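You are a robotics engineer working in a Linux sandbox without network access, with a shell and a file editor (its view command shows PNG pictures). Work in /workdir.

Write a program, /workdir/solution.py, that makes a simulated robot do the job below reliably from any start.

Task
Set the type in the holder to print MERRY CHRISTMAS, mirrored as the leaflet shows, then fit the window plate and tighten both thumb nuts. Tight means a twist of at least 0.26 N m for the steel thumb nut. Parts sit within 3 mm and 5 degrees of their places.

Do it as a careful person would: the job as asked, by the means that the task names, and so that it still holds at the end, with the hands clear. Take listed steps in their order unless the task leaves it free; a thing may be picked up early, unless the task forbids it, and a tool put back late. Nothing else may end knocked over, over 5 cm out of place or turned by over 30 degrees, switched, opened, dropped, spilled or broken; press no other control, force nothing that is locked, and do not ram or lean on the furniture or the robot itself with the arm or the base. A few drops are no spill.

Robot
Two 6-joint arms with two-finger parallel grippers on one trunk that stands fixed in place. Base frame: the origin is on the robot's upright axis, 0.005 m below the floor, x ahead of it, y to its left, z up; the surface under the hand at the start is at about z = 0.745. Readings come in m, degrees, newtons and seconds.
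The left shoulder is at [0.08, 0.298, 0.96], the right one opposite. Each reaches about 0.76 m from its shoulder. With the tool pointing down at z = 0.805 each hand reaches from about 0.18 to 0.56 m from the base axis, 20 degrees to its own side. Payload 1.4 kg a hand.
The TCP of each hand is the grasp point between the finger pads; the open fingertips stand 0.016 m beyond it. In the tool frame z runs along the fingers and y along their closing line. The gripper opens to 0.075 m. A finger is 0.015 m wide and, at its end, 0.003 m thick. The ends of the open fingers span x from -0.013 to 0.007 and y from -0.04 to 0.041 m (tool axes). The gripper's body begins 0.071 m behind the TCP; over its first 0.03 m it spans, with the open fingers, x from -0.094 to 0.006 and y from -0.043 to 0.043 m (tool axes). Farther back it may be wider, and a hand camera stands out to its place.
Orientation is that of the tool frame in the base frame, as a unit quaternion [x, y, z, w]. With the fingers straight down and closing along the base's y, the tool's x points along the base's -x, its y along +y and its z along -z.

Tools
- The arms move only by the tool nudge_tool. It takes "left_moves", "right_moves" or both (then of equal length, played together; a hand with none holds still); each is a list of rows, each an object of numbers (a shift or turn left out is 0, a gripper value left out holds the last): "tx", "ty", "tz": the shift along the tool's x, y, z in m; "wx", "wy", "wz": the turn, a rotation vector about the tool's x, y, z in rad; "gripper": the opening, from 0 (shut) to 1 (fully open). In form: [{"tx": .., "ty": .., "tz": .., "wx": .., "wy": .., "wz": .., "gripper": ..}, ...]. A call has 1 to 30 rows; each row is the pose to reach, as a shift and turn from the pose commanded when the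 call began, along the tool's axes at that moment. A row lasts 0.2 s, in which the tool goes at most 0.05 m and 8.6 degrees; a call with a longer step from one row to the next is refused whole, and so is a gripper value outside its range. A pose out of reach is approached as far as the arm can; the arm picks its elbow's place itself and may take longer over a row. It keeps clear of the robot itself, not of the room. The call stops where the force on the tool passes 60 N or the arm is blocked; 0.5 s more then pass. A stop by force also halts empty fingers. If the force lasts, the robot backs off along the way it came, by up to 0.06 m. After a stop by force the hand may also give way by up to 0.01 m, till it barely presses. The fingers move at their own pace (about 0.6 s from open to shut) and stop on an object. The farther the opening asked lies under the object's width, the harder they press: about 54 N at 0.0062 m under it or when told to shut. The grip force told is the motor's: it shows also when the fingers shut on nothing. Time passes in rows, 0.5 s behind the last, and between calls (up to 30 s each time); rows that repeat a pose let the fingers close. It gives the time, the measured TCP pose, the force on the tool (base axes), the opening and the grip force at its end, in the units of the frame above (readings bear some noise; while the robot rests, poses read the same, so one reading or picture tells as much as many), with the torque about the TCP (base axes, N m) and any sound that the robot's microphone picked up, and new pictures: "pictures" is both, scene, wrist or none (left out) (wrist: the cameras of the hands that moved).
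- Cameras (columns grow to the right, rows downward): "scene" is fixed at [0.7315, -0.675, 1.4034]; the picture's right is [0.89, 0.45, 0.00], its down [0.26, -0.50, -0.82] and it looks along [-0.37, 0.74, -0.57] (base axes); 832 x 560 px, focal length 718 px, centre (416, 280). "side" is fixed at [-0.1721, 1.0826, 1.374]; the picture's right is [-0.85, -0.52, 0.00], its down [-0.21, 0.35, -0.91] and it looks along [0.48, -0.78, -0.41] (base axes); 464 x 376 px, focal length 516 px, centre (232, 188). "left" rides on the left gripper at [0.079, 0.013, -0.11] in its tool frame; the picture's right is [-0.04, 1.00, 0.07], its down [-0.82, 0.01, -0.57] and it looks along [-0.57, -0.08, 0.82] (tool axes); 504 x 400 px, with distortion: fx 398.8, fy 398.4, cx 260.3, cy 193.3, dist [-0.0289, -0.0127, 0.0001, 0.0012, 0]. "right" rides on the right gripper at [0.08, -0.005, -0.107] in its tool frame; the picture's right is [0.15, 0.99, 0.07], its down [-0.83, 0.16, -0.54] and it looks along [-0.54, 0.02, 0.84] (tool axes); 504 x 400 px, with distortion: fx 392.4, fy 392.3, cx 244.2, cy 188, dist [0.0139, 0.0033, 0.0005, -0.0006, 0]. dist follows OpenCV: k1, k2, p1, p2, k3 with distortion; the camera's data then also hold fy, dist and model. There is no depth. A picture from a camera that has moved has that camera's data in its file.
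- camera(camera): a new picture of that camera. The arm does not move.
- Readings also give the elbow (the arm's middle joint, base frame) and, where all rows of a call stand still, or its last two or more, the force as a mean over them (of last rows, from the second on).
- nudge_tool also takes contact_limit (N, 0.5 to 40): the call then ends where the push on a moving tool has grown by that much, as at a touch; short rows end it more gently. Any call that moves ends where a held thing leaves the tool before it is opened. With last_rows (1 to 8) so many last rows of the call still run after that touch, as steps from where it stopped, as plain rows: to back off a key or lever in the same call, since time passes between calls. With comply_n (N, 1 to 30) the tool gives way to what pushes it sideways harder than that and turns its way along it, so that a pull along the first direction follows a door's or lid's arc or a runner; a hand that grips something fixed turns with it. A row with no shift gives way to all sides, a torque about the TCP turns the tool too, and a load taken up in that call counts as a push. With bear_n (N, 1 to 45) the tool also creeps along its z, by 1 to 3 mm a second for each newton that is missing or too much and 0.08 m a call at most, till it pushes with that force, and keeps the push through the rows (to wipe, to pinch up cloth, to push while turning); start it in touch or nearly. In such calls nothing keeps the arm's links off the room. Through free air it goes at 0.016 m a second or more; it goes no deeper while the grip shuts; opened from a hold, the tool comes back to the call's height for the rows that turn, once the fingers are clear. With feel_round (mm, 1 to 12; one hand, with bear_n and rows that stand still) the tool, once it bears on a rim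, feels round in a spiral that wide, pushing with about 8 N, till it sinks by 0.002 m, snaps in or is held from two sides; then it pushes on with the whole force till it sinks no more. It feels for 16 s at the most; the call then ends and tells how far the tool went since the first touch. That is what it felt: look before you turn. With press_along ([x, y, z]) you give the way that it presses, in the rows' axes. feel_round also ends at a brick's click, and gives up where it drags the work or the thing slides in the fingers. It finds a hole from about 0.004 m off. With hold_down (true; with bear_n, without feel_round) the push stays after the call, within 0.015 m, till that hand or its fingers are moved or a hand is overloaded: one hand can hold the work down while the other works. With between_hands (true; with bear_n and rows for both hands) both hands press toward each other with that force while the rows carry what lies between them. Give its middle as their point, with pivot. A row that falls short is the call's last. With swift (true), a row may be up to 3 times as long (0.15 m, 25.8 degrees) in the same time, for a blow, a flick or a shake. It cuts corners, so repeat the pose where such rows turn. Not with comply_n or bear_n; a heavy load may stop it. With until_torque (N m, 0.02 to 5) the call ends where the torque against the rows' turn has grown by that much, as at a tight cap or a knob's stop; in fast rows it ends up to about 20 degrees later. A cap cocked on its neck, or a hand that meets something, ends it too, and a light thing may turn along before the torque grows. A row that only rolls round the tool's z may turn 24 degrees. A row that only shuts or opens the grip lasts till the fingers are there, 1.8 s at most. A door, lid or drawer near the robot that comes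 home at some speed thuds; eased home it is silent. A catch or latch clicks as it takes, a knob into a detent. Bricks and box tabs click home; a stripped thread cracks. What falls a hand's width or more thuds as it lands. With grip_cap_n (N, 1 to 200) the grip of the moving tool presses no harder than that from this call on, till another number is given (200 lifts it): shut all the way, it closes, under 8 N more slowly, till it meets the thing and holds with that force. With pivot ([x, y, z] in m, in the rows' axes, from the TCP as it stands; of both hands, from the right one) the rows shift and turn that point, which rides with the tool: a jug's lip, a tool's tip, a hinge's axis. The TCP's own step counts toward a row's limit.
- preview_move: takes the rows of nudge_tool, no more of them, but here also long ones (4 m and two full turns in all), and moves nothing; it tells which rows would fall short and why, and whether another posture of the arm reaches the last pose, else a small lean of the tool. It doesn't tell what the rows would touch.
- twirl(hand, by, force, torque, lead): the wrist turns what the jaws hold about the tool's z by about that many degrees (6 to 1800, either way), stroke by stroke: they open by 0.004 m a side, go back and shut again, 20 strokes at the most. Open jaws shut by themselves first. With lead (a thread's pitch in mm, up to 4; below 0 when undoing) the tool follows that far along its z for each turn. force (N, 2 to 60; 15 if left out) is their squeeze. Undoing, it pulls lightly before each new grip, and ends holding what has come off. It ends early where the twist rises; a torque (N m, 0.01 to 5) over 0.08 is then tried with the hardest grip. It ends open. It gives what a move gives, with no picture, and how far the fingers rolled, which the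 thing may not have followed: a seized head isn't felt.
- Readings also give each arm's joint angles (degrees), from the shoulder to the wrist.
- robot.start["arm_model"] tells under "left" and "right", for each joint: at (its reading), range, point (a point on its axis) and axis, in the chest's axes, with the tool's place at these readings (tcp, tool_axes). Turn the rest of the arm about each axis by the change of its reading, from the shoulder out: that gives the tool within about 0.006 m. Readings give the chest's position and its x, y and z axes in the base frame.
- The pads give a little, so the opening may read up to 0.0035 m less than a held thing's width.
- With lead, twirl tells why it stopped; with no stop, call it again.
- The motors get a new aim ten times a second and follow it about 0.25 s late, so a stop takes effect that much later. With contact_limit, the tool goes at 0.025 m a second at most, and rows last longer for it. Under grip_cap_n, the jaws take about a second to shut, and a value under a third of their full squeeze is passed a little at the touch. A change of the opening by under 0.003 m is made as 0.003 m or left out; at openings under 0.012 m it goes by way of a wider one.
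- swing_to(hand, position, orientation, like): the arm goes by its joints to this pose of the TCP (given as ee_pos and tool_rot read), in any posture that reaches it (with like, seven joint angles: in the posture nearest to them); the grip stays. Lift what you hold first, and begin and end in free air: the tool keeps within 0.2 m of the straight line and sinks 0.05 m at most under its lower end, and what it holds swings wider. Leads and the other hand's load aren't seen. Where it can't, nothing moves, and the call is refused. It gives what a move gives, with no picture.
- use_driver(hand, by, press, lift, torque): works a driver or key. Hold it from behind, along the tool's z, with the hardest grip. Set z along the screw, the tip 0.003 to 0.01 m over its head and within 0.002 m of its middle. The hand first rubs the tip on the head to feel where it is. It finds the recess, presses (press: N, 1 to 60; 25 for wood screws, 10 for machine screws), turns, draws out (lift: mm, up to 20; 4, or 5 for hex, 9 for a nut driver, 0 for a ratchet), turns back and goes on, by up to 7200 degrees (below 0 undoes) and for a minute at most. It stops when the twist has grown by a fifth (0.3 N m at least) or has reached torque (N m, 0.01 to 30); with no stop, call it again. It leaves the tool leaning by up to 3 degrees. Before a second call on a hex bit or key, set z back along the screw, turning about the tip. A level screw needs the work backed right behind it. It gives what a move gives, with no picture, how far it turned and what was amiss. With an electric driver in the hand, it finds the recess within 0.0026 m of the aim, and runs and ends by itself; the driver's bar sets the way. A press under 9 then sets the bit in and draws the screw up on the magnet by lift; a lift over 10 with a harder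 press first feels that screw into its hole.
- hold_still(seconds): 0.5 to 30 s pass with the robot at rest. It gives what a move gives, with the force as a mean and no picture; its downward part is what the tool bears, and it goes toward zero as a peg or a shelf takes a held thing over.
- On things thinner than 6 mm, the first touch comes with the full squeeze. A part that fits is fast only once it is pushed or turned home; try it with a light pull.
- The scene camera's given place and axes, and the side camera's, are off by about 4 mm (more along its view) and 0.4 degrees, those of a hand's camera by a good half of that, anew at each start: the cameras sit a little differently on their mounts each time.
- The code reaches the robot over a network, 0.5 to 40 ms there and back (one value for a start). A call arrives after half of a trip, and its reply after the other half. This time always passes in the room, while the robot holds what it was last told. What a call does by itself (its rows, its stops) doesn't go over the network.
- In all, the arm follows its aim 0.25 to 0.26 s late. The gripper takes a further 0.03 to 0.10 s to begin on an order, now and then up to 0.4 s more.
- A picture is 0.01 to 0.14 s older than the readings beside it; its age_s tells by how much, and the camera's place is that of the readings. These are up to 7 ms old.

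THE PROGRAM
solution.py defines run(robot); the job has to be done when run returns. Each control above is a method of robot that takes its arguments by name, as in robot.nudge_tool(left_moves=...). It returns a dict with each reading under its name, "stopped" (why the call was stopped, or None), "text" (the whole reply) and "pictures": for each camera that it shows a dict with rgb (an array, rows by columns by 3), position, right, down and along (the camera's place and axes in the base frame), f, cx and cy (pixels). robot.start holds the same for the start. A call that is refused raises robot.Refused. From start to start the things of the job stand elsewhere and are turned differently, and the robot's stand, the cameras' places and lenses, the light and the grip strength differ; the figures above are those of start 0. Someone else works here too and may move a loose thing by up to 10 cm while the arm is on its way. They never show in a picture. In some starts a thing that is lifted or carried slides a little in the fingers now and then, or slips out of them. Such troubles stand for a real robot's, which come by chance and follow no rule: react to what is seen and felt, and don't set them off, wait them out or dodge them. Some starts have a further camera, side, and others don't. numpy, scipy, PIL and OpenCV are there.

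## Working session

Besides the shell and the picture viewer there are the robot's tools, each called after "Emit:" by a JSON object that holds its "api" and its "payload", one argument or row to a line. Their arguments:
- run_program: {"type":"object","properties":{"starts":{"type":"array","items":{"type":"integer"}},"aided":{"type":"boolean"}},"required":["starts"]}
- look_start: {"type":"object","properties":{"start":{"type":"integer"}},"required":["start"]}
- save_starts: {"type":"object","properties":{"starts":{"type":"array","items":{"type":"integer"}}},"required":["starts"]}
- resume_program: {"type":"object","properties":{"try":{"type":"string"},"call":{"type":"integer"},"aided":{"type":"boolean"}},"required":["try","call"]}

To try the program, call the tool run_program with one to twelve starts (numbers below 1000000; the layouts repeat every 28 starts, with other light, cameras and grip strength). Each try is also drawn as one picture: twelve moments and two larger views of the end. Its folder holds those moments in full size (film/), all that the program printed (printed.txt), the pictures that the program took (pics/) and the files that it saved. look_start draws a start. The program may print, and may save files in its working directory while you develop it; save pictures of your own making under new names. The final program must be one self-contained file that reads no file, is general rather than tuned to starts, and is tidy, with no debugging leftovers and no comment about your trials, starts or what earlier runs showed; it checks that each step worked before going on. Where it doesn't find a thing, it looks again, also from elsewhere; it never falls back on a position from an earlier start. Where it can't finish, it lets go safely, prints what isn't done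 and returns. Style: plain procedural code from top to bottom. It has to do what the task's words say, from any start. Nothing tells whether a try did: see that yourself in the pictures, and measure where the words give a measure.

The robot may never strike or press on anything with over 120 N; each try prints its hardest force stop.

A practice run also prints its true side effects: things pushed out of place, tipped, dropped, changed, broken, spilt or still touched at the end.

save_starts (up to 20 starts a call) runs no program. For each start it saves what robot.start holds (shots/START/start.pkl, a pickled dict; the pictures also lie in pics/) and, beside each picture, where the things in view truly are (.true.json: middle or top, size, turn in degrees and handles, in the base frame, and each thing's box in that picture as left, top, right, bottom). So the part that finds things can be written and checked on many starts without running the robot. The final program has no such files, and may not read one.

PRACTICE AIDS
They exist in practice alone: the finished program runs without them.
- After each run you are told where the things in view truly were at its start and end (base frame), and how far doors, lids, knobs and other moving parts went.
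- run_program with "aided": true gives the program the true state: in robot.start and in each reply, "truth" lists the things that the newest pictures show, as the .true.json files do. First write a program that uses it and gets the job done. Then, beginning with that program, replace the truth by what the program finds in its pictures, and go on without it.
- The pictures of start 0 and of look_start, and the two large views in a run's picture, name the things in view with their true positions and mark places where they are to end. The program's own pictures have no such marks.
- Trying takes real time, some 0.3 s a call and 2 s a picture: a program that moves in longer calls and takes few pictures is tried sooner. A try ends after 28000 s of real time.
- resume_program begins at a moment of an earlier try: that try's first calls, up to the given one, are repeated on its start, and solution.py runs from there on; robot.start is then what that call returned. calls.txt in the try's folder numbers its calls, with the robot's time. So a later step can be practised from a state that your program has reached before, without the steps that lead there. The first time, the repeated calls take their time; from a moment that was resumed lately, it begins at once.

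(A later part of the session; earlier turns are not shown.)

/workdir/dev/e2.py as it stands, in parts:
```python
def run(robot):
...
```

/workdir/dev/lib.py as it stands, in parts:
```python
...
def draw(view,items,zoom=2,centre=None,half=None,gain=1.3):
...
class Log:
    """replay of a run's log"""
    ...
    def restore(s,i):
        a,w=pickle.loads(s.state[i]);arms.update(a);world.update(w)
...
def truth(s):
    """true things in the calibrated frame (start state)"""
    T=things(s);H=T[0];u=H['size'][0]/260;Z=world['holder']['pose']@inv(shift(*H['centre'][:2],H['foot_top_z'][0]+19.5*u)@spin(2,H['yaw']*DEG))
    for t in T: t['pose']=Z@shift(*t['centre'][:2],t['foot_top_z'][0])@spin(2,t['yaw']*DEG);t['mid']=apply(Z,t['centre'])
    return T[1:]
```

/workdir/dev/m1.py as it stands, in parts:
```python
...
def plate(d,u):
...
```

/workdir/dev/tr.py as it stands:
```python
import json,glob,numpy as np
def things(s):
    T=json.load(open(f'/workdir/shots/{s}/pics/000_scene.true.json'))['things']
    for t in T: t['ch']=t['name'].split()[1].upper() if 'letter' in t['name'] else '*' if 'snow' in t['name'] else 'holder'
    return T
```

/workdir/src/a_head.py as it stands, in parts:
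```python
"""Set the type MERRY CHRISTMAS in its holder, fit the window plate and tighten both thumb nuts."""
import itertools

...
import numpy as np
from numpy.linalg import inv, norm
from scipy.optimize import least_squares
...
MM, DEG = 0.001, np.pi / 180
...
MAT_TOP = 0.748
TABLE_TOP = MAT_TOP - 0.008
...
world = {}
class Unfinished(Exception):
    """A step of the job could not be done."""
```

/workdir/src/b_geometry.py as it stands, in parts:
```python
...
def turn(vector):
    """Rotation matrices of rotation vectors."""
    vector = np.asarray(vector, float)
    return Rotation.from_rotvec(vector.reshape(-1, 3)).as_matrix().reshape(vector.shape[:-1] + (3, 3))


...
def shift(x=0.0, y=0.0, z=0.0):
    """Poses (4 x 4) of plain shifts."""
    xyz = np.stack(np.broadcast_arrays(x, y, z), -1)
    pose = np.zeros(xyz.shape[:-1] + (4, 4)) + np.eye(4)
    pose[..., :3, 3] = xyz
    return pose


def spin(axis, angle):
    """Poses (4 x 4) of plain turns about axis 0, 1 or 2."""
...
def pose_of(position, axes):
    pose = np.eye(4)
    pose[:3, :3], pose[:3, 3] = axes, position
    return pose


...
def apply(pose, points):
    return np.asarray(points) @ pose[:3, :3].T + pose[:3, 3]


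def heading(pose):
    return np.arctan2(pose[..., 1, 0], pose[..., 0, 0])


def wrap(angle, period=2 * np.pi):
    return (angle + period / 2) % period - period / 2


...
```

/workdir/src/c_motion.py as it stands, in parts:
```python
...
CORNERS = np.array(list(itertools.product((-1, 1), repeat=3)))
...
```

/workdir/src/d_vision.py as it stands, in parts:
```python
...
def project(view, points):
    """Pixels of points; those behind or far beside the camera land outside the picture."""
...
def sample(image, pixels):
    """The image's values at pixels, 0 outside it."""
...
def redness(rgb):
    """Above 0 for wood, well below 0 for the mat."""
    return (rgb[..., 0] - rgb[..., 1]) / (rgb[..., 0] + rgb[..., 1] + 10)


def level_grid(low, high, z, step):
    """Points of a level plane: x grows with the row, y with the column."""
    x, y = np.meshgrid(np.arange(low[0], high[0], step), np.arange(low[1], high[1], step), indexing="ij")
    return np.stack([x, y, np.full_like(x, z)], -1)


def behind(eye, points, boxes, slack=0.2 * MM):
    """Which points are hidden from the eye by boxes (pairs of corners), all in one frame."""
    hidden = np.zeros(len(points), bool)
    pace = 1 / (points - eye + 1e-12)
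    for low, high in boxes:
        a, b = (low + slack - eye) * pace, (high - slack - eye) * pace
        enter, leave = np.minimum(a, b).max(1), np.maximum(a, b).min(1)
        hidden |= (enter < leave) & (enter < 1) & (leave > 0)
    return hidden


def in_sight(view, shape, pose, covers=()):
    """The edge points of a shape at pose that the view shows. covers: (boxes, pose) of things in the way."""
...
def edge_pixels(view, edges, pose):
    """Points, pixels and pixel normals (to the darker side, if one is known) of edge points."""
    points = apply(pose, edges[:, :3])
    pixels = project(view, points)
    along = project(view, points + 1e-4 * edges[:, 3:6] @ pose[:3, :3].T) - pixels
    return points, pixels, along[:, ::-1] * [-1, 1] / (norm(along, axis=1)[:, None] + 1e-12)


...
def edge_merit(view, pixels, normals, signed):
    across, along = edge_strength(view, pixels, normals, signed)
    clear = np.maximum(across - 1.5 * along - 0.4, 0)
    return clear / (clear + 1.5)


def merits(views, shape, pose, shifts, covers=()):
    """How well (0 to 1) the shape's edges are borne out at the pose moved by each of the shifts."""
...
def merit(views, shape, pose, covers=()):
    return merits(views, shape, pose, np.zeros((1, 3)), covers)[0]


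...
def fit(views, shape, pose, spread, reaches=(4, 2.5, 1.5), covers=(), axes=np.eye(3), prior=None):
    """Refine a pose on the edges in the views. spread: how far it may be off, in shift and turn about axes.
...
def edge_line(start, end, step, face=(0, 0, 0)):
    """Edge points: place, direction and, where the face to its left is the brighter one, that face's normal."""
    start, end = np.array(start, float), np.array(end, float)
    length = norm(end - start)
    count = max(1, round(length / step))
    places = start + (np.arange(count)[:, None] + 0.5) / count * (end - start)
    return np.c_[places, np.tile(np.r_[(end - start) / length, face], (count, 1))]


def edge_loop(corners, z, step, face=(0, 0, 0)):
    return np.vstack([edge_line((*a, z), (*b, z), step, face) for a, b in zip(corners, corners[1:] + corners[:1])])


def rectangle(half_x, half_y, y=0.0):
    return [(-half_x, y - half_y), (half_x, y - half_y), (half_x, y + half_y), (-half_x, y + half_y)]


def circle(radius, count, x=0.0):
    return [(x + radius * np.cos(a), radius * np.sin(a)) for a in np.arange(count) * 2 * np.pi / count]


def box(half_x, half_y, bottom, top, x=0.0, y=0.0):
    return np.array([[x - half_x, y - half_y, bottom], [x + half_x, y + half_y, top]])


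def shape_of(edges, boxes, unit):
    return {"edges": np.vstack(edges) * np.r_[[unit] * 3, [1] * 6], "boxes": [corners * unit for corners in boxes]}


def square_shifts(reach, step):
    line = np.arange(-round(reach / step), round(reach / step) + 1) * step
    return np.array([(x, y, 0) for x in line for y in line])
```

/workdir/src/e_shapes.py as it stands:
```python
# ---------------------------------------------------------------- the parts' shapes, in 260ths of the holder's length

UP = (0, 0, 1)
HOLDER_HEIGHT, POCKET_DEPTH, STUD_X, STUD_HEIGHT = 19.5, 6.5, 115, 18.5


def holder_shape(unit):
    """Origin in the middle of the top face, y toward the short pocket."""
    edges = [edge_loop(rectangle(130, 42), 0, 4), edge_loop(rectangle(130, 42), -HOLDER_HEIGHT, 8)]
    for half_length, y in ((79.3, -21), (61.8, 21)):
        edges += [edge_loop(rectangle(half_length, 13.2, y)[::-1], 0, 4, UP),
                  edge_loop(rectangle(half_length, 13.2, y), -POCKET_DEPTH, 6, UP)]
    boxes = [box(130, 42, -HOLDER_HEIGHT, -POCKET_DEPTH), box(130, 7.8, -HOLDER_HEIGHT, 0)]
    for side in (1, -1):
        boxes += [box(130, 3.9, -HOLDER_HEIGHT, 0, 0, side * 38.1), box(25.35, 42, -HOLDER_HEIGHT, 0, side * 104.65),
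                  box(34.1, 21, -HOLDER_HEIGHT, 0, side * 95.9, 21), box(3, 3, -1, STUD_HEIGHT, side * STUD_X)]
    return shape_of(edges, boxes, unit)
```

View /workdir/v/b.jpg

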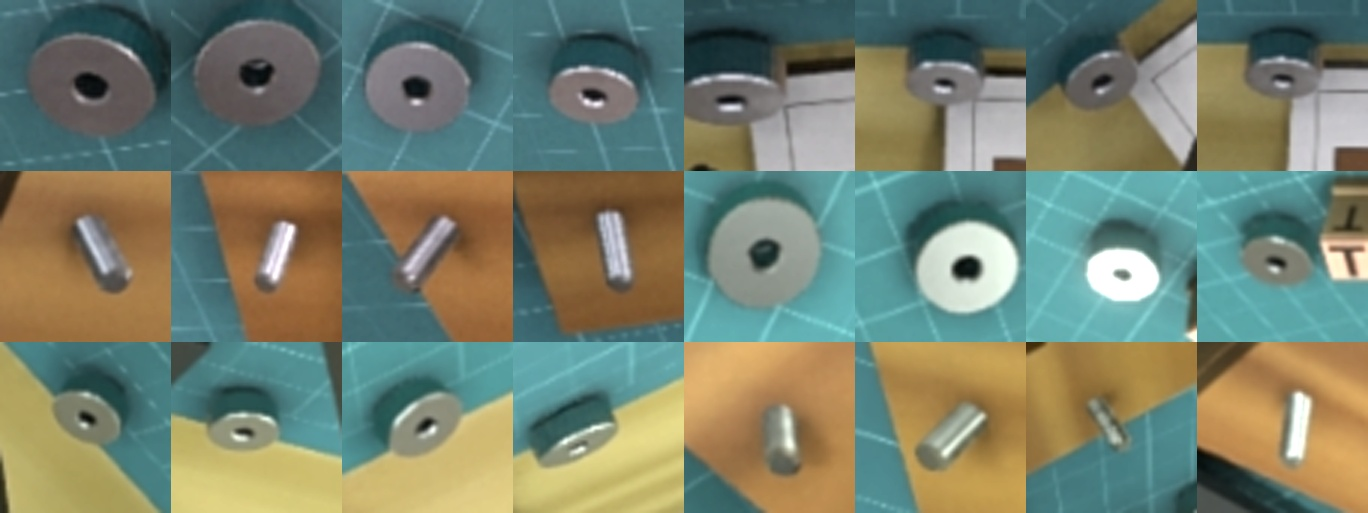

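```bash
cd /workdir && cat >> src/e_shapes.py <<'E'
def plate_shape(unit):
    """Origin in the middle of the lower face, y toward the short window."""
    side = [(97.5, -40), (97.5, -17), (134, -17), (134, 17), (97.5, 17), (97.5, 40)]
    edges = [edge_loop(circle(3.5, 10, x), PLATE_THICKNESS, 3) for x in (STUD_X, -STUD_X)]
    for z, step in ((PLATE_THICKNESS, 4), (0, 8)):
        edges += [edge_loop(corners, z, step) for corners in
                  (side + [(-x, -y) for x, y in side], rectangle(81.5, 10.7, -21), rectangle(64, 10.7, 21))]
    parts = [(81.5, 10.3, 0, 0)]
    for s in (1, -1):
        parts += [(97.5, 4.15, 0, s * 35.85), (8, 40, s * 89.5, 0), (16.75, 20, s * 80.75, 20), (26.25, 17, s * 107.75, 0)]
    return shape_of(edges, [box(a, b, 0, PLATE_THICKNESS, x, y) for a, b, x, y in parts], unit)


def nut_shape(unit):
    """Origin in the middle of the lower face."""
    edges = [edge_loop(circle(NUT_RADIUS, 40), NUT_HEIGHT, 9), edge_loop(circle(3, 14)[::-1], NUT_HEIGHT, 9, UP)]
    return shape_of(edges, [box(NUT_RADIUS * np.cos(a), NUT_RADIUS * np.sin(a), 0, NUT_HEIGHT)
                            for a in np.array([22, 45, 68]) * DEG], unit)


@functools.cache
def ink(sign):
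    """A type face as seen from above: 20 x 20 units, ten pixels to the unit, rows along its y."""
    width, half_width, half_height, strokes = FACES[sign]
    image = np.zeros((201, 201), np.uint8)
    for stroke, angle in itertools.product(strokes, np.arange(6 if sign == "*" else 1) * 60 * DEG):
        corners = np.reshape(stroke, (-1, 2)) @ spin(2, angle)[:2, :2]
        cv2.polylines(image, [np.int32(corners * 10 + 100.5)], False, 1, round(width * 10 - 0.5))
    away = np.abs(np.arange(-100, 101)) / 10
    return image * (away <= half_width) * (away[:, None] <= half_height)


@functools.cache
def block_shape(unit, sign=None):
    """Origin in the middle of the foot's sole, y toward the letter's head."""
    edges = [edge_loop(rectangle(8.5, 12.5), z, 2.5) for z in (0, 5.7)] + [edge_loop(rectangle(8.25, 9.3), 27.8, 1.5)]
    for y in (1, -1):
        edges.append(edge_line((-8.5, 9.4 * y, 5.7), (8.5, 9.4 * y, 5.7), 2.5))
        for x in (8.5, -8.5):
            edges += [edge_line((x, 9.4 * y, 6.5), (x, 9.4 * y, 26.5), 2), edge_line((x, 12.5 * y, 0), (x, 12.5 * y, 5.7), 2)]
    for outline in cv2.findContours(ink(sign), cv2.RETR_LIST, cv2.CHAIN_APPROX_NONE)[0] if sign else ():
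        edges.append(edge_loop((outline[::15, 0] / 10 - 10).tolist(), FACE_HEIGHT, 9, UP))
    return shape_of(edges, [box(8.5, 12.5, 0, 5.7), box(8.5, 9.4, 0, 27.8)], unit)


def thing_of(kind, pose, sign=None):
    unit = world["unit"]
    shape = block_shape(unit, sign) if kind == "block" else \
        {"holder": holder_shape, "plate": plate_shape, "nut": nut_shape}[kind](unit)
    return {"kind": kind, "sign": sign, "shape": shape, "pose": pose}


def middle_of(thing):
    return apply(thing["pose"], thing["shape"]["middle"])


def covers_for(thing, reach=0.07):
    """The other things that may hide a part of this one."""
    return [(other["shape"]["boxes"], other["pose"]) for other in world["things"] if other is not thing and
            norm(middle_of(other) - middle_of(thing)) < thing["shape"]["radius"] + other["shape"]["radius"] + reach]


def off_mat(points):
    """How far points lie outside the mat's outline (below 0: inside)."""
    return (np.abs(apply(inv(world["mat"]), points))[..., :2] - world["mat size"]).max(-1)


def floor_at(points):
    return np.where(off_mat(points) < 0, MAT_TOP, TABLE_TOP)


def resting(shape, axes, place, floor):
    """The pose with these axes whose middle is over the place and whose lowest corner is on the floor."""
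    x, y, _ = place - axes[:3, :3] @ shape["middle"]
    return pose_of((x, y, floor - (shape["corners"] @ axes[2, :3]).min()), axes[:3, :3])


E
python - <<'E'
p='/workdir/src/e_shapes.py';s=open(p).read()
s=s.replace('''115, 18.5
''','''115, 18.5
PLATE_THICKNESS, NUT_RADIUS, NUT_HEIGHT, FACE_HEIGHT = 4, 13, 10, 28.5

# The mirrored type faces: stroke width, half width and half height of the face, and strokes as x, y, x, y, ...
FACES = {
    "A": (2.1, 9, 6.1, [(-5.1, -7, 0, 7, 5.1, -7), (-3, -2, 3, -2)]),
    "C": (2.2, 9, 9, [(-4.6, 3.4, -2.3, 5.2, 1, 5.4, 3.4, 4.2, 4.6, 1.4, 4.6, -1.4, 3.4, -4.2, 1, -5.4, -2.3, -5.2,
                       -4.6, -3.4)]),
    "E": (2.6, 5.4, 6.7, [(-6, 5.8, 6, 5.8), (-6, -5.8, 6, -5.8), (4, -6, 4, 6), (-3.7, 0, 4, 0)]),
    "H": (2.5, 9, 6.2, [(-4, -7, -4, 7), (4, -7, 4, 7), (-4, 0.2, 4, 0.2)]),
    "I": (2.9, 9, 7.1, [(0, -7, 0, 7)]),
    "M": (1.5, 9, 7, [(-3.7, -7, -3.7, 7), (3.7, -7, 3.7, 7), (-3.4, 7, 0, -6.3, 3.4, 7)]),
    "R": (2.3, 9, 6.2, [(4.1, -7, 4.1, 7), (4, 5.4, -1.8, 5.5, -4.3, 3.7, -4.3, 1.3, -2, -0.6, 4, -0.4),
                        (-1.3, -0.8, -5.2, -7)]),
    "S": (2.4, 9, 9, [(-4, 4.5, -1.3, 6, 2, 5.8, 4.1, 4, 3.6, 1.4, -4, -0.9, -4.7, -4, -2.1, -5.8, 2.3, -5.7, 4.5, -3.9)]),
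    "T": (2.8, 5.8, 7, [(-6, 6.1, 6, 6.1), (0, -7, 0, 6)]),
    "Y": (2.5, 9, 6.8, [(-4.9, 7, 0, -1, 4.9, 7), (0, -1, 0, -7)]),
    "*": (1.2, 9, 9, [(0, 0, 0, 6.9), (-2, 6.05, 0, 4.15, 2, 6.05)]),
}
''')
open(p,'w').write(s)
p='/workdir/src/a_head.py';s=open(p).read()
s=s.replace("import itertools","import functools\nimport itertools").replace("from numpy.linalg","from numpy.lib.stride_tricks import sliding_window_view\nfrom numpy.linalg")
open(p,'w').write(s)
p='/workdir/src/d_vision.py';s=open(p).read()
a=s.index("def shape_of");b=s.index("def square_shifts")
s=s[:a]+'''def shape_of(edges, boxes, unit):
    boxes = np.array(boxes) * unit
    corners = np.vstack([(low + high) / 2 + CORNERS * (high - low) / 2 for low, high in boxes])
    middle = (corners.min(0) + corners.max(0)) / 2
    return {"edges": np.vstack(edges) * np.r_[[unit] * 3, [1] * 6], "boxes": boxes, "corners": corners, "middle": middle,
            "radius": norm(corners - middle, axis=1).max()}


'''+s[b:]
s=s.replace('''    hidden = np.zeros(len(points), bool)
    pace = 1 / (points - eye + 1e-12)
    for low, high in boxes:
        a, b = (low + slack - eye) * pace, (high - slack - eye) * pace
        enter, leave = np.minimum(a, b).max(1), np.maximum(a, b).min(1)
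        hidden |= (enter < leave) & (enter < 1) & (leave > 0)
    return hidden
''','''    pace = (1 / (points - eye + 1e-12)).T
    a, b = (boxes[:, 0] + slack - eye)[..., None] * pace, (boxes[:, 1] - slack - eye)[..., None] * pace
    enter, leave = np.minimum(a, b).max(1), np.maximum(a, b).min(1)
    return ((enter < leave) & (enter < 1) & (leave > 0)).any(0)
''').replace("length = norm(end - start)\n","length = norm(end - start) + 1e-9\n")
open(p,'w').write(s)
E
cat > src/g_recognise.py <<'E'
# ---------------------------------------------------------------- recognising things

def shows(view, place, size=0.014):
    return sample(view["free"], project(view, place + CORNERS * size)).min() > 0.99


def best_views(views, place, count):
    def quality(view):
        line = view["pose"][:3, 3] - place
        return line[2] / norm(line) ** 2.5 * (1 if shows(view, place) else 0.3)
    return sorted((view for view in views if shows(view, place, 0.004)), key=quality)[::-1][:count]


def evened(rows):
    rows = rows - rows.mean(-1, keepdims=True)
    return rows / (norm(rows, axis=-1, keepdims=True) + 1e-6)


DISC = np.hypot(*np.mgrid[-8:9, -8:9]) < 8.6


@functools.cache
def face_patterns():
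    """Every type face at every turn of 6 degrees, one pixel to the unit, rows along x."""
    names, patterns = list(itertools.product(FACES, np.arange(0, 360, 6) * DEG)), []
    soft = {sign: cv2.GaussianBlur(np.float32(ink(sign)), (0, 0), 8) for sign in FACES}
    for sign, yaw in names:
        patterns.append(-sample(soft[sign], apply(spin(2, -yaw), level_grid((-8, -8), (9, 9), 0, 1.0)[DISC])[:, :2] * 10 + 100))
    return names, evened(np.array(patterns))


def read_face(view, frame, reach):
    """The type face that fits best near the origin of a frame, in its xy plane: likeness, sign and block pose."""
    unit, (names, patterns) = world["unit"], face_patterns()
    size = round(reach / unit) + 8
    grid = level_grid((-size, -size), (size + 1, size + 1), 0, 1.0) * unit
    windows = sliding_window_view(sample(view["rgb"], project(view, apply(frame, grid)))[..., 0], DISC.shape)[..., DISC]
    contrast = np.minimum(windows.std(-1) / (0.13 * windows.mean(-1) + 1), 1)
    likeness = (evened(windows) * contrast[..., None]).reshape(-1, DISC.sum()) @ patterns.T
    where, which = np.unravel_index(likeness.argmax(), likeness.shape)
    (x, y, _), (sign, yaw) = grid[8:-8, 8:-8].reshape(-1, 3)[where], names[which]
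    return likeness.max(), sign, frame @ shift(x, y, -FACE_HEIGHT * unit) @ spin(2, yaw)


def search_outline(views, shape, poses, reach):
    """Try each pose at all level shifts within reach (mm). Gives (merit, best shifted pose) for each, the best first."""
    centre, size = apply(poses[0], shape["middle"]), reach + 45
    grid = centre + level_grid((-size, -size), (size + 1, size + 1), 0, 1.0) * MM
    angles = np.arange(12) * 15 * DEG
    totals, counts = np.zeros((len(poses), 2 * reach + 1, 2 * reach + 1)), np.full(len(poses), 15)
    for view in views:
        eye, pixels = view["pose"][:3, 3], project(view, grid)
        maps = edge_merit(view, pixels, np.c_[np.cos(angles), np.sin(angles)][:, None, None], False)
        windows = sliding_window_view(maps, totals.shape[1:], axis=(1, 2))
        for k, pose in enumerate(poses):
            points, _, normals = edge_pixels(view, in_sight(view, shape, pose), pose)
            level = eye + (points - eye) * ((centre[2] - eye[2]) / (points[:, 2:] - eye[2]))
            row, column = np.clip(np.round((level - centre)[:, :2] / MM).astype(int) + 45, 0, 90).T
            direction = np.round(np.arctan2(normals[:, 1], normals[:, 0]) / angles[1]).astype(int) % 12
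            totals[k] += cv2.dilate(windows[direction, row, column].sum(0), np.ones((3, 3)))
            counts[k] += len(points)
    shifts = square_shifts(reach * MM, MM)
    found = [(total.max() / count, shift(*shifts[cv2.blur(total, (3, 3)).argmax()]) @ pose)
             for total, count, pose in zip(totals, counts, poses)]
    return sorted(found, key=lambda one: -one[0])


def refine(views, thing, tilt=0.003, covers=()):
    """Fit a thing that rests on the table in several views, which may disagree by a few millimetres."""
    shape, pose, shifts = thing["shape"], thing["pose"], square_shifts(0.003, 0.00075)
    for reaches in ((3, 2), (2, 1.5)):
        own = np.array([shifts[merits([view], shape, pose, shifts, covers).argmax()] for view in views])
        pose, shifts = shift(*own.mean(0)) @ pose, square_shifts(0.0006, 0.0003)
        views = [dict(view, pose=shift(*own.mean(0) - move) @ view["pose"]) for view, move in zip(views, own)]
        pose = fit(views, shape, pose, (0.005, 0.005, 0.0002 + tilt / 100, tilt, tilt, 0.1), reaches, covers)[0]
    return dict(thing, pose=pose, merit=merit(views, shape, pose, covers))


def slopes_at(place, angles):
    """The ways a thing may rest at a place, as turn and floor height: level or, at the mat's edge, leaning."""
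    if abs(off_mat(place)) > 0.028:
        return [(np.eye(4), floor_at(place))]
    outward = (off_mat(place + MM * np.eye(3)) - off_mat(place)) / MM
    return [(np.eye(4), MAT_TOP), (np.eye(4), TABLE_TOP)] + \
        [(pose_of(np.zeros(3), turn(np.cross(UP, outward) * angle * DEG)), TABLE_TOP) for angle in angles]


def standing_block(views, place, reach):
    """The standing or leaning block that is best borne out near a place, or None."""
    guesses = []
    for slope, floor in slopes_at(place, (24,)):
        top = floor + world["unit"] * (FACE_HEIGHT if slope[2, 2] == 1 else 31)
        readings = [read_face(view, shift(place[0], place[1], top) @ slope, reach) for view in views]
        for sign in {sign for likeness, sign, _ in readings if likeness > 0.7}:
            likeness, _, pose = max((reading for reading in readings if reading[1] == sign), key=lambda one: one[0])
            block = refine(views, thing_of("block", pose, sign), 0.003 if slope[2, 2] == 1 else 0.1)
            guesses.append(dict(block, likeness=likeness))
    return max(guesses, key=lambda block: block["merit"] + block["likeness"] / 2, default=None)


def identify(views, place, reach=0.016):
    """The block or nut that is best borne out near a place, with its merit."""
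    block = standing_block(views, place, reach)
    if block and block["likeness"] > 0.86 and block["merit"] > 0.45:
        return block
    guesses = [dict(block, merit=block["merit"] - 0.1)] if block else []
    yaws = np.arange(0, 360, 12) * DEG
    for kind, lies in (("nut", [np.eye(4)]), ("block", spin(2, yaws) @ spin(1, 90 * DEG)),
                       ("block", spin(2, yaws) @ spin(0, 98 * DEG))):
        shape = thing_of(kind, None)["shape"]
        poses = [resting(shape, slope @ lie, place, floor) for slope, floor in slopes_at(place, (20,)) for lie in lies]
        for _, pose in search_outline(views, shape, poses, round(reach / MM))[:3]:
            guesses.append(refine(views, thing_of(kind, pose), 0.1 if abs(off_mat(place)) < 0.028 else 0.003))
        if kind == "nut" and max(guess["merit"] for guess in guesses) > 0.65:
            break
    return max(guesses, key=lambda thing: thing["merit"])


def overhead(views, grid, picture_of, share):
    """For each grid point, the value that this share of the views that show it stay under."""
    layers = []
    for view in views:
        lines, pixels = view["pose"][:3, 3] - grid, project(view, grid)
        good = (sample(view["free"], pixels) > 0.99) & (norm(lines, axis=-1) < 1.9 * lines[..., 2])
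        layers.append(np.where(good, sample(picture_of(view), pixels), np.inf))
    layers = np.sort(layers, axis=0)
    rank = (share * (np.isfinite(layers).sum(0) - 1)).astype(int)
    return np.nan_to_num(np.take_along_axis(layers, rank[None], 0)[0], posinf=np.nan)


def largest_oblong(mask, grid):
    """Pose (x along the long side, toward the robot's right) and half size of the largest patch of a mask."""
    outlines = cv2.findContours(cv2.morphologyEx(np.uint8(mask), cv2.MORPH_OPEN, np.ones((3, 3))),
                                cv2.RETR_EXTERNAL, cv2.CHAIN_APPROX_NONE)[0]
    if not outlines:
        raise Unfinished("the mat was not found")
    column, row = max(outlines, key=cv2.contourArea)[:, 0].T
    (x, y), size, angle = cv2.minAreaRect(np.float32(grid[row, column, :2] / MM))
    yaw = wrap((angle + 90 * (size[0] > size[1])) * DEG, np.pi) - np.pi / 2
    return shift(x * MM, y * MM, grid[0, 0, 2]) @ spin(2, yaw), np.sort(size)[::-1] * MM / 2


def find_mat(views):
    """The mat, and the stretch of its far edge behind which the leaflet stands."""
    grid = level_grid((0.2, -0.65), (0.9, 0.65), MAT_TOP, 0.003)
    tint = overhead(views, grid, lambda view: redness(view["rgb"]), 0.5)
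    green, other = np.nanpercentile(tint, (10, 70))
    world["mat"], world["mat size"] = largest_oblong(tint < 0.6 * green + 0.4 * other, grid)
    along = np.arange(-0.4, 0.4, 0.005)
    strip = apply(world["mat"], level_grid((-0.4, 0.025), (0.4, 0.06), 0, 0.005) + [0, world["mat size"][1], 0])
    blue = np.nan_to_num(overhead(views, strip, lambda view: view["rgb"][..., 2] / (view["rgb"][..., 1] + 10), 0.5)).max(1)
    white = along[cv2.medianBlur(np.float32(blue), 5)[:, 0] > 0.87 * np.percentile(blue, 90)]
    world["leaflet"] = (white.min() - 0.01, white.max() + 0.01) if len(white) else (-0.4, 0.4)


def find_plate(views):
    """The dark plate, lying on its battens or anywhere else."""
    unit, grid = world["unit"], level_grid((0.15, -0.55), (0.85, 0.55), MAT_TOP + 0.01, 0.004)
    light = overhead(views, grid, lambda view: view["rgb"].max(2) / np.median(view["rgb"][:150].max(2)), 0.5)
    dark = np.float32((light < 0.55) & in_work_area(grid))
    patch, shape, spots = level_grid((-0.16, -0.16), (0.161, 0.161), 0, 0.004), plate_shape(unit), []
    for yaw in np.arange(0, 180, 4) * DEG:
        x, y, _ = np.abs(apply(spin(2, -yaw), patch)).transpose(2, 0, 1) / unit
        inside = np.float32((x < 98) & (y < 40) | (x < 134) & (y < 17))
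        score = cv2.filter2D(dark, -1, inside / inside.sum())
        spots.append((score.max(), shift(*grid.reshape(-1, 3)[score.argmax()]) @ spin(2, yaw)))
    guess = max(spots, key=lambda spot: spot[0])[1]
    views = sorted(views, key=lambda view: -len(in_sight(view, shape, guess)) / norm((view["pose"] - guess)[:3, 3]) ** 2)[:6]
    spread = (0.01, 0.01, 0.005, 0.03, 0.03, 0.1)
    poses = [fit(views, shape, guess @ spin(2, yaw), spread, (10, 6, 4, 3, 2))[0] for yaw in (0, np.pi)]
    plates = [dict(thing_of("plate", pose), merit=merit(views, shape, pose)) for pose in poses]
    return max(plates, key=lambda plate: plate["merit"])


def in_work_area(points):
    along, across, _ = np.moveaxis(apply(inv(world["mat"]), points), -1, 0)
    half_length, half_depth = world["mat size"]
    at_leaflet = (along > world["leaflet"][0]) & (along < world["leaflet"][1])
    return (np.abs(along) < half_length + 0.17) & (across > -half_depth - 0.22) & (points[..., 0] > 0.16) \
        & (across < half_depth + np.where(at_leaflet, 0.008, 0.1))


def clutter(view):
    """Where a picture has edges of several directions close together; the mat's fine lines do not count."""
    red = np.log(cv2.GaussianBlur(cv2.morphologyEx(view["rgb"][..., 0], cv2.MORPH_OPEN, np.ones((4, 4))), (0, 0), 1) + 40)
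    du, dv = cv2.Sobel(red, -1, 1, 0) / 8, cv2.Sobel(red, -1, 0, 1) / 8
    size = np.hypot(du, dv) + 1e-6
    weight = np.clip(size / 0.01 - 0.7, 0, 2) / size ** 2
    uu, uv, vv = (cv2.GaussianBlur(a * b * weight, (0, 0), 7) for a, b in ((du, du), (du, dv), (dv, dv)))
    return (uu + vv) / 2 - np.hypot((uu - vv) / 2, uv)


def box_distances(points, thing):
    """How far points are from a thing (below 0: inside it)."""
    local, nearest = apply(inv(thing["pose"]), points), np.inf
    for low, high in thing["shape"]["boxes"]:
        beyond = np.maximum(low - local, local - high)
        nearest = np.minimum(nearest, norm(np.maximum(beyond, 0), axis=-1) + np.minimum(beyond.max(-1), 0))
    return nearest


def unexplained_places(views, low, high):
    """Places between two corners where something small lies that is not among the known things."""
    grid = level_grid(low, high, MAT_TOP + 0.012, 0.004)
    busy = np.nan_to_num(overhead(views, grid, clutter, 0.3)) * in_work_area(grid)
    for thing in world["things"]:
        busy[box_distances(grid, thing) < (0.006 if thing["kind"] in ("block", "nut") else 0.012)] = 0
    busy = cv2.GaussianBlur(busy, (0, 0), 1)
    while busy.max() > 0.04:
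        place = grid.reshape(-1, 3)[busy.argmax()]
        dbg("  place", place[:2] / MM, busy.max())
        busy[norm(grid - place, axis=2) < 0.022] = 0
        if all(box_distances(place, thing) > 0.011 for thing in world["things"]):
            yield place


E
cat > dev/g1.py <<'E'
from lib import *
_d=[]
def dbg(*a): _d.append(a)
ims=[]
for r in sys.argv[1:]:
    L=Log(r);s=int(L.run.split('start')[1]);k=sorted(L.state);L.restore(k[-1]);V=list(views(L,k[1],k[2]));t=time.time()
    find_mat(V);t1=time.time();P=find_plate(V);t2=time.time()
    print(s,'mat',world['mat'][:2,3],'%.1f'%(heading(world['mat'])/DEG),world['mat size']*1000,np.array(world['leaflet']),'plate',P['pose'][:3,3]*1000,'%.0f %.2f'%(heading(P['pose'])/DEG,P['merit']),'t %.1f %.1f'%(t1-t,t2-t1))
    world['things']=[thing_of('holder',world['holder']['pose']),P];T=truth(s);good=[];junk=[]
    for p in unexplained_places(V,(.16,-.56),(.85,.56)):
        W=best_views(V,p,3)
        if not W: continue
        b=identify(W,p);m=middle_of(b);tt=min(T,key=lambda t:norm(t['mid']-m),default=None);ok=tt and norm(tt['mid']-m)<.015
        tilt=np.arccos(b['pose'][2,2])/DEG
        if b['merit']>.3: world['things'].append(b)
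        if ok: T=[t for t in T if t is not tt]
        if ok and b['sign']==tt['ch'] and tt['tilt']<2 and tilt<3 and abs(wrap(heading(b['pose'])-heading(tt['pose']),np.pi if tt['ch'] in 'HIS*' else 2*np.pi))<.1: good.append((_d[-1][2],b['merit'],b['likeness']));continue
        if not ok and b['merit']<.3: junk.append((_d[-1][2],b['merit']));continue
        print('  ',(p[:2]*1000).round(),'busy %.2f'%_d[-1][2],b['kind'],b['sign'],'m %.2f l %.2f tilt %.0f yaw %.0f'%(b['merit'],b.get('likeness',0),tilt,heading(b['pose'])/DEG),'| %s %s %.0f d%.0f'%(tt['ch'],tt['tilt'],heading(tt['pose'])/DEG,norm(tt['mid']-m)*1000) if ok else '')
        if not b['sign'] or tilt>3: ims.append(draw(W[0],[(b['shape'],b['pose'])],2.5,m,30))
    print('  good',len(good),np.min(good,0),'junk',len(junk),np.max(junk+[(0,0)],0),'missed',[(t['ch'],t['tilt'],t['mid']) for t in T],'t %.1f'%(time.time()-t2))
cv2.imwrite('../v/a.jpg',grid(ims,10))
E
cd dev; python g1.py 21 2
```

```text
21 mat [ 0.59 -0.01] -77.0 [336.4  150.99] [-0.23  0.24] plate [677.18  10.42 760.62] -87 0.60 t 0.2 0.6
  place [ 552. -344.] 0.632Traceback (most recent call last):
  File "/workdir/dev/g1.py", line 17, in <module>
    if ok and b['sign']==tt['ch'] and tt['tilt']<2 and tilt<3 and abs(wrap(heading(b['pose'])-heading(tt['pose']),np.pi if tt['ch'] in 'HIS*' else 2*np.pi))<.1: good.append((_d[-1][2],b['merit'],b['likeness']));continue
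                                                                                                                                                                              ~~^^^^
IndexError: list index out of range
```

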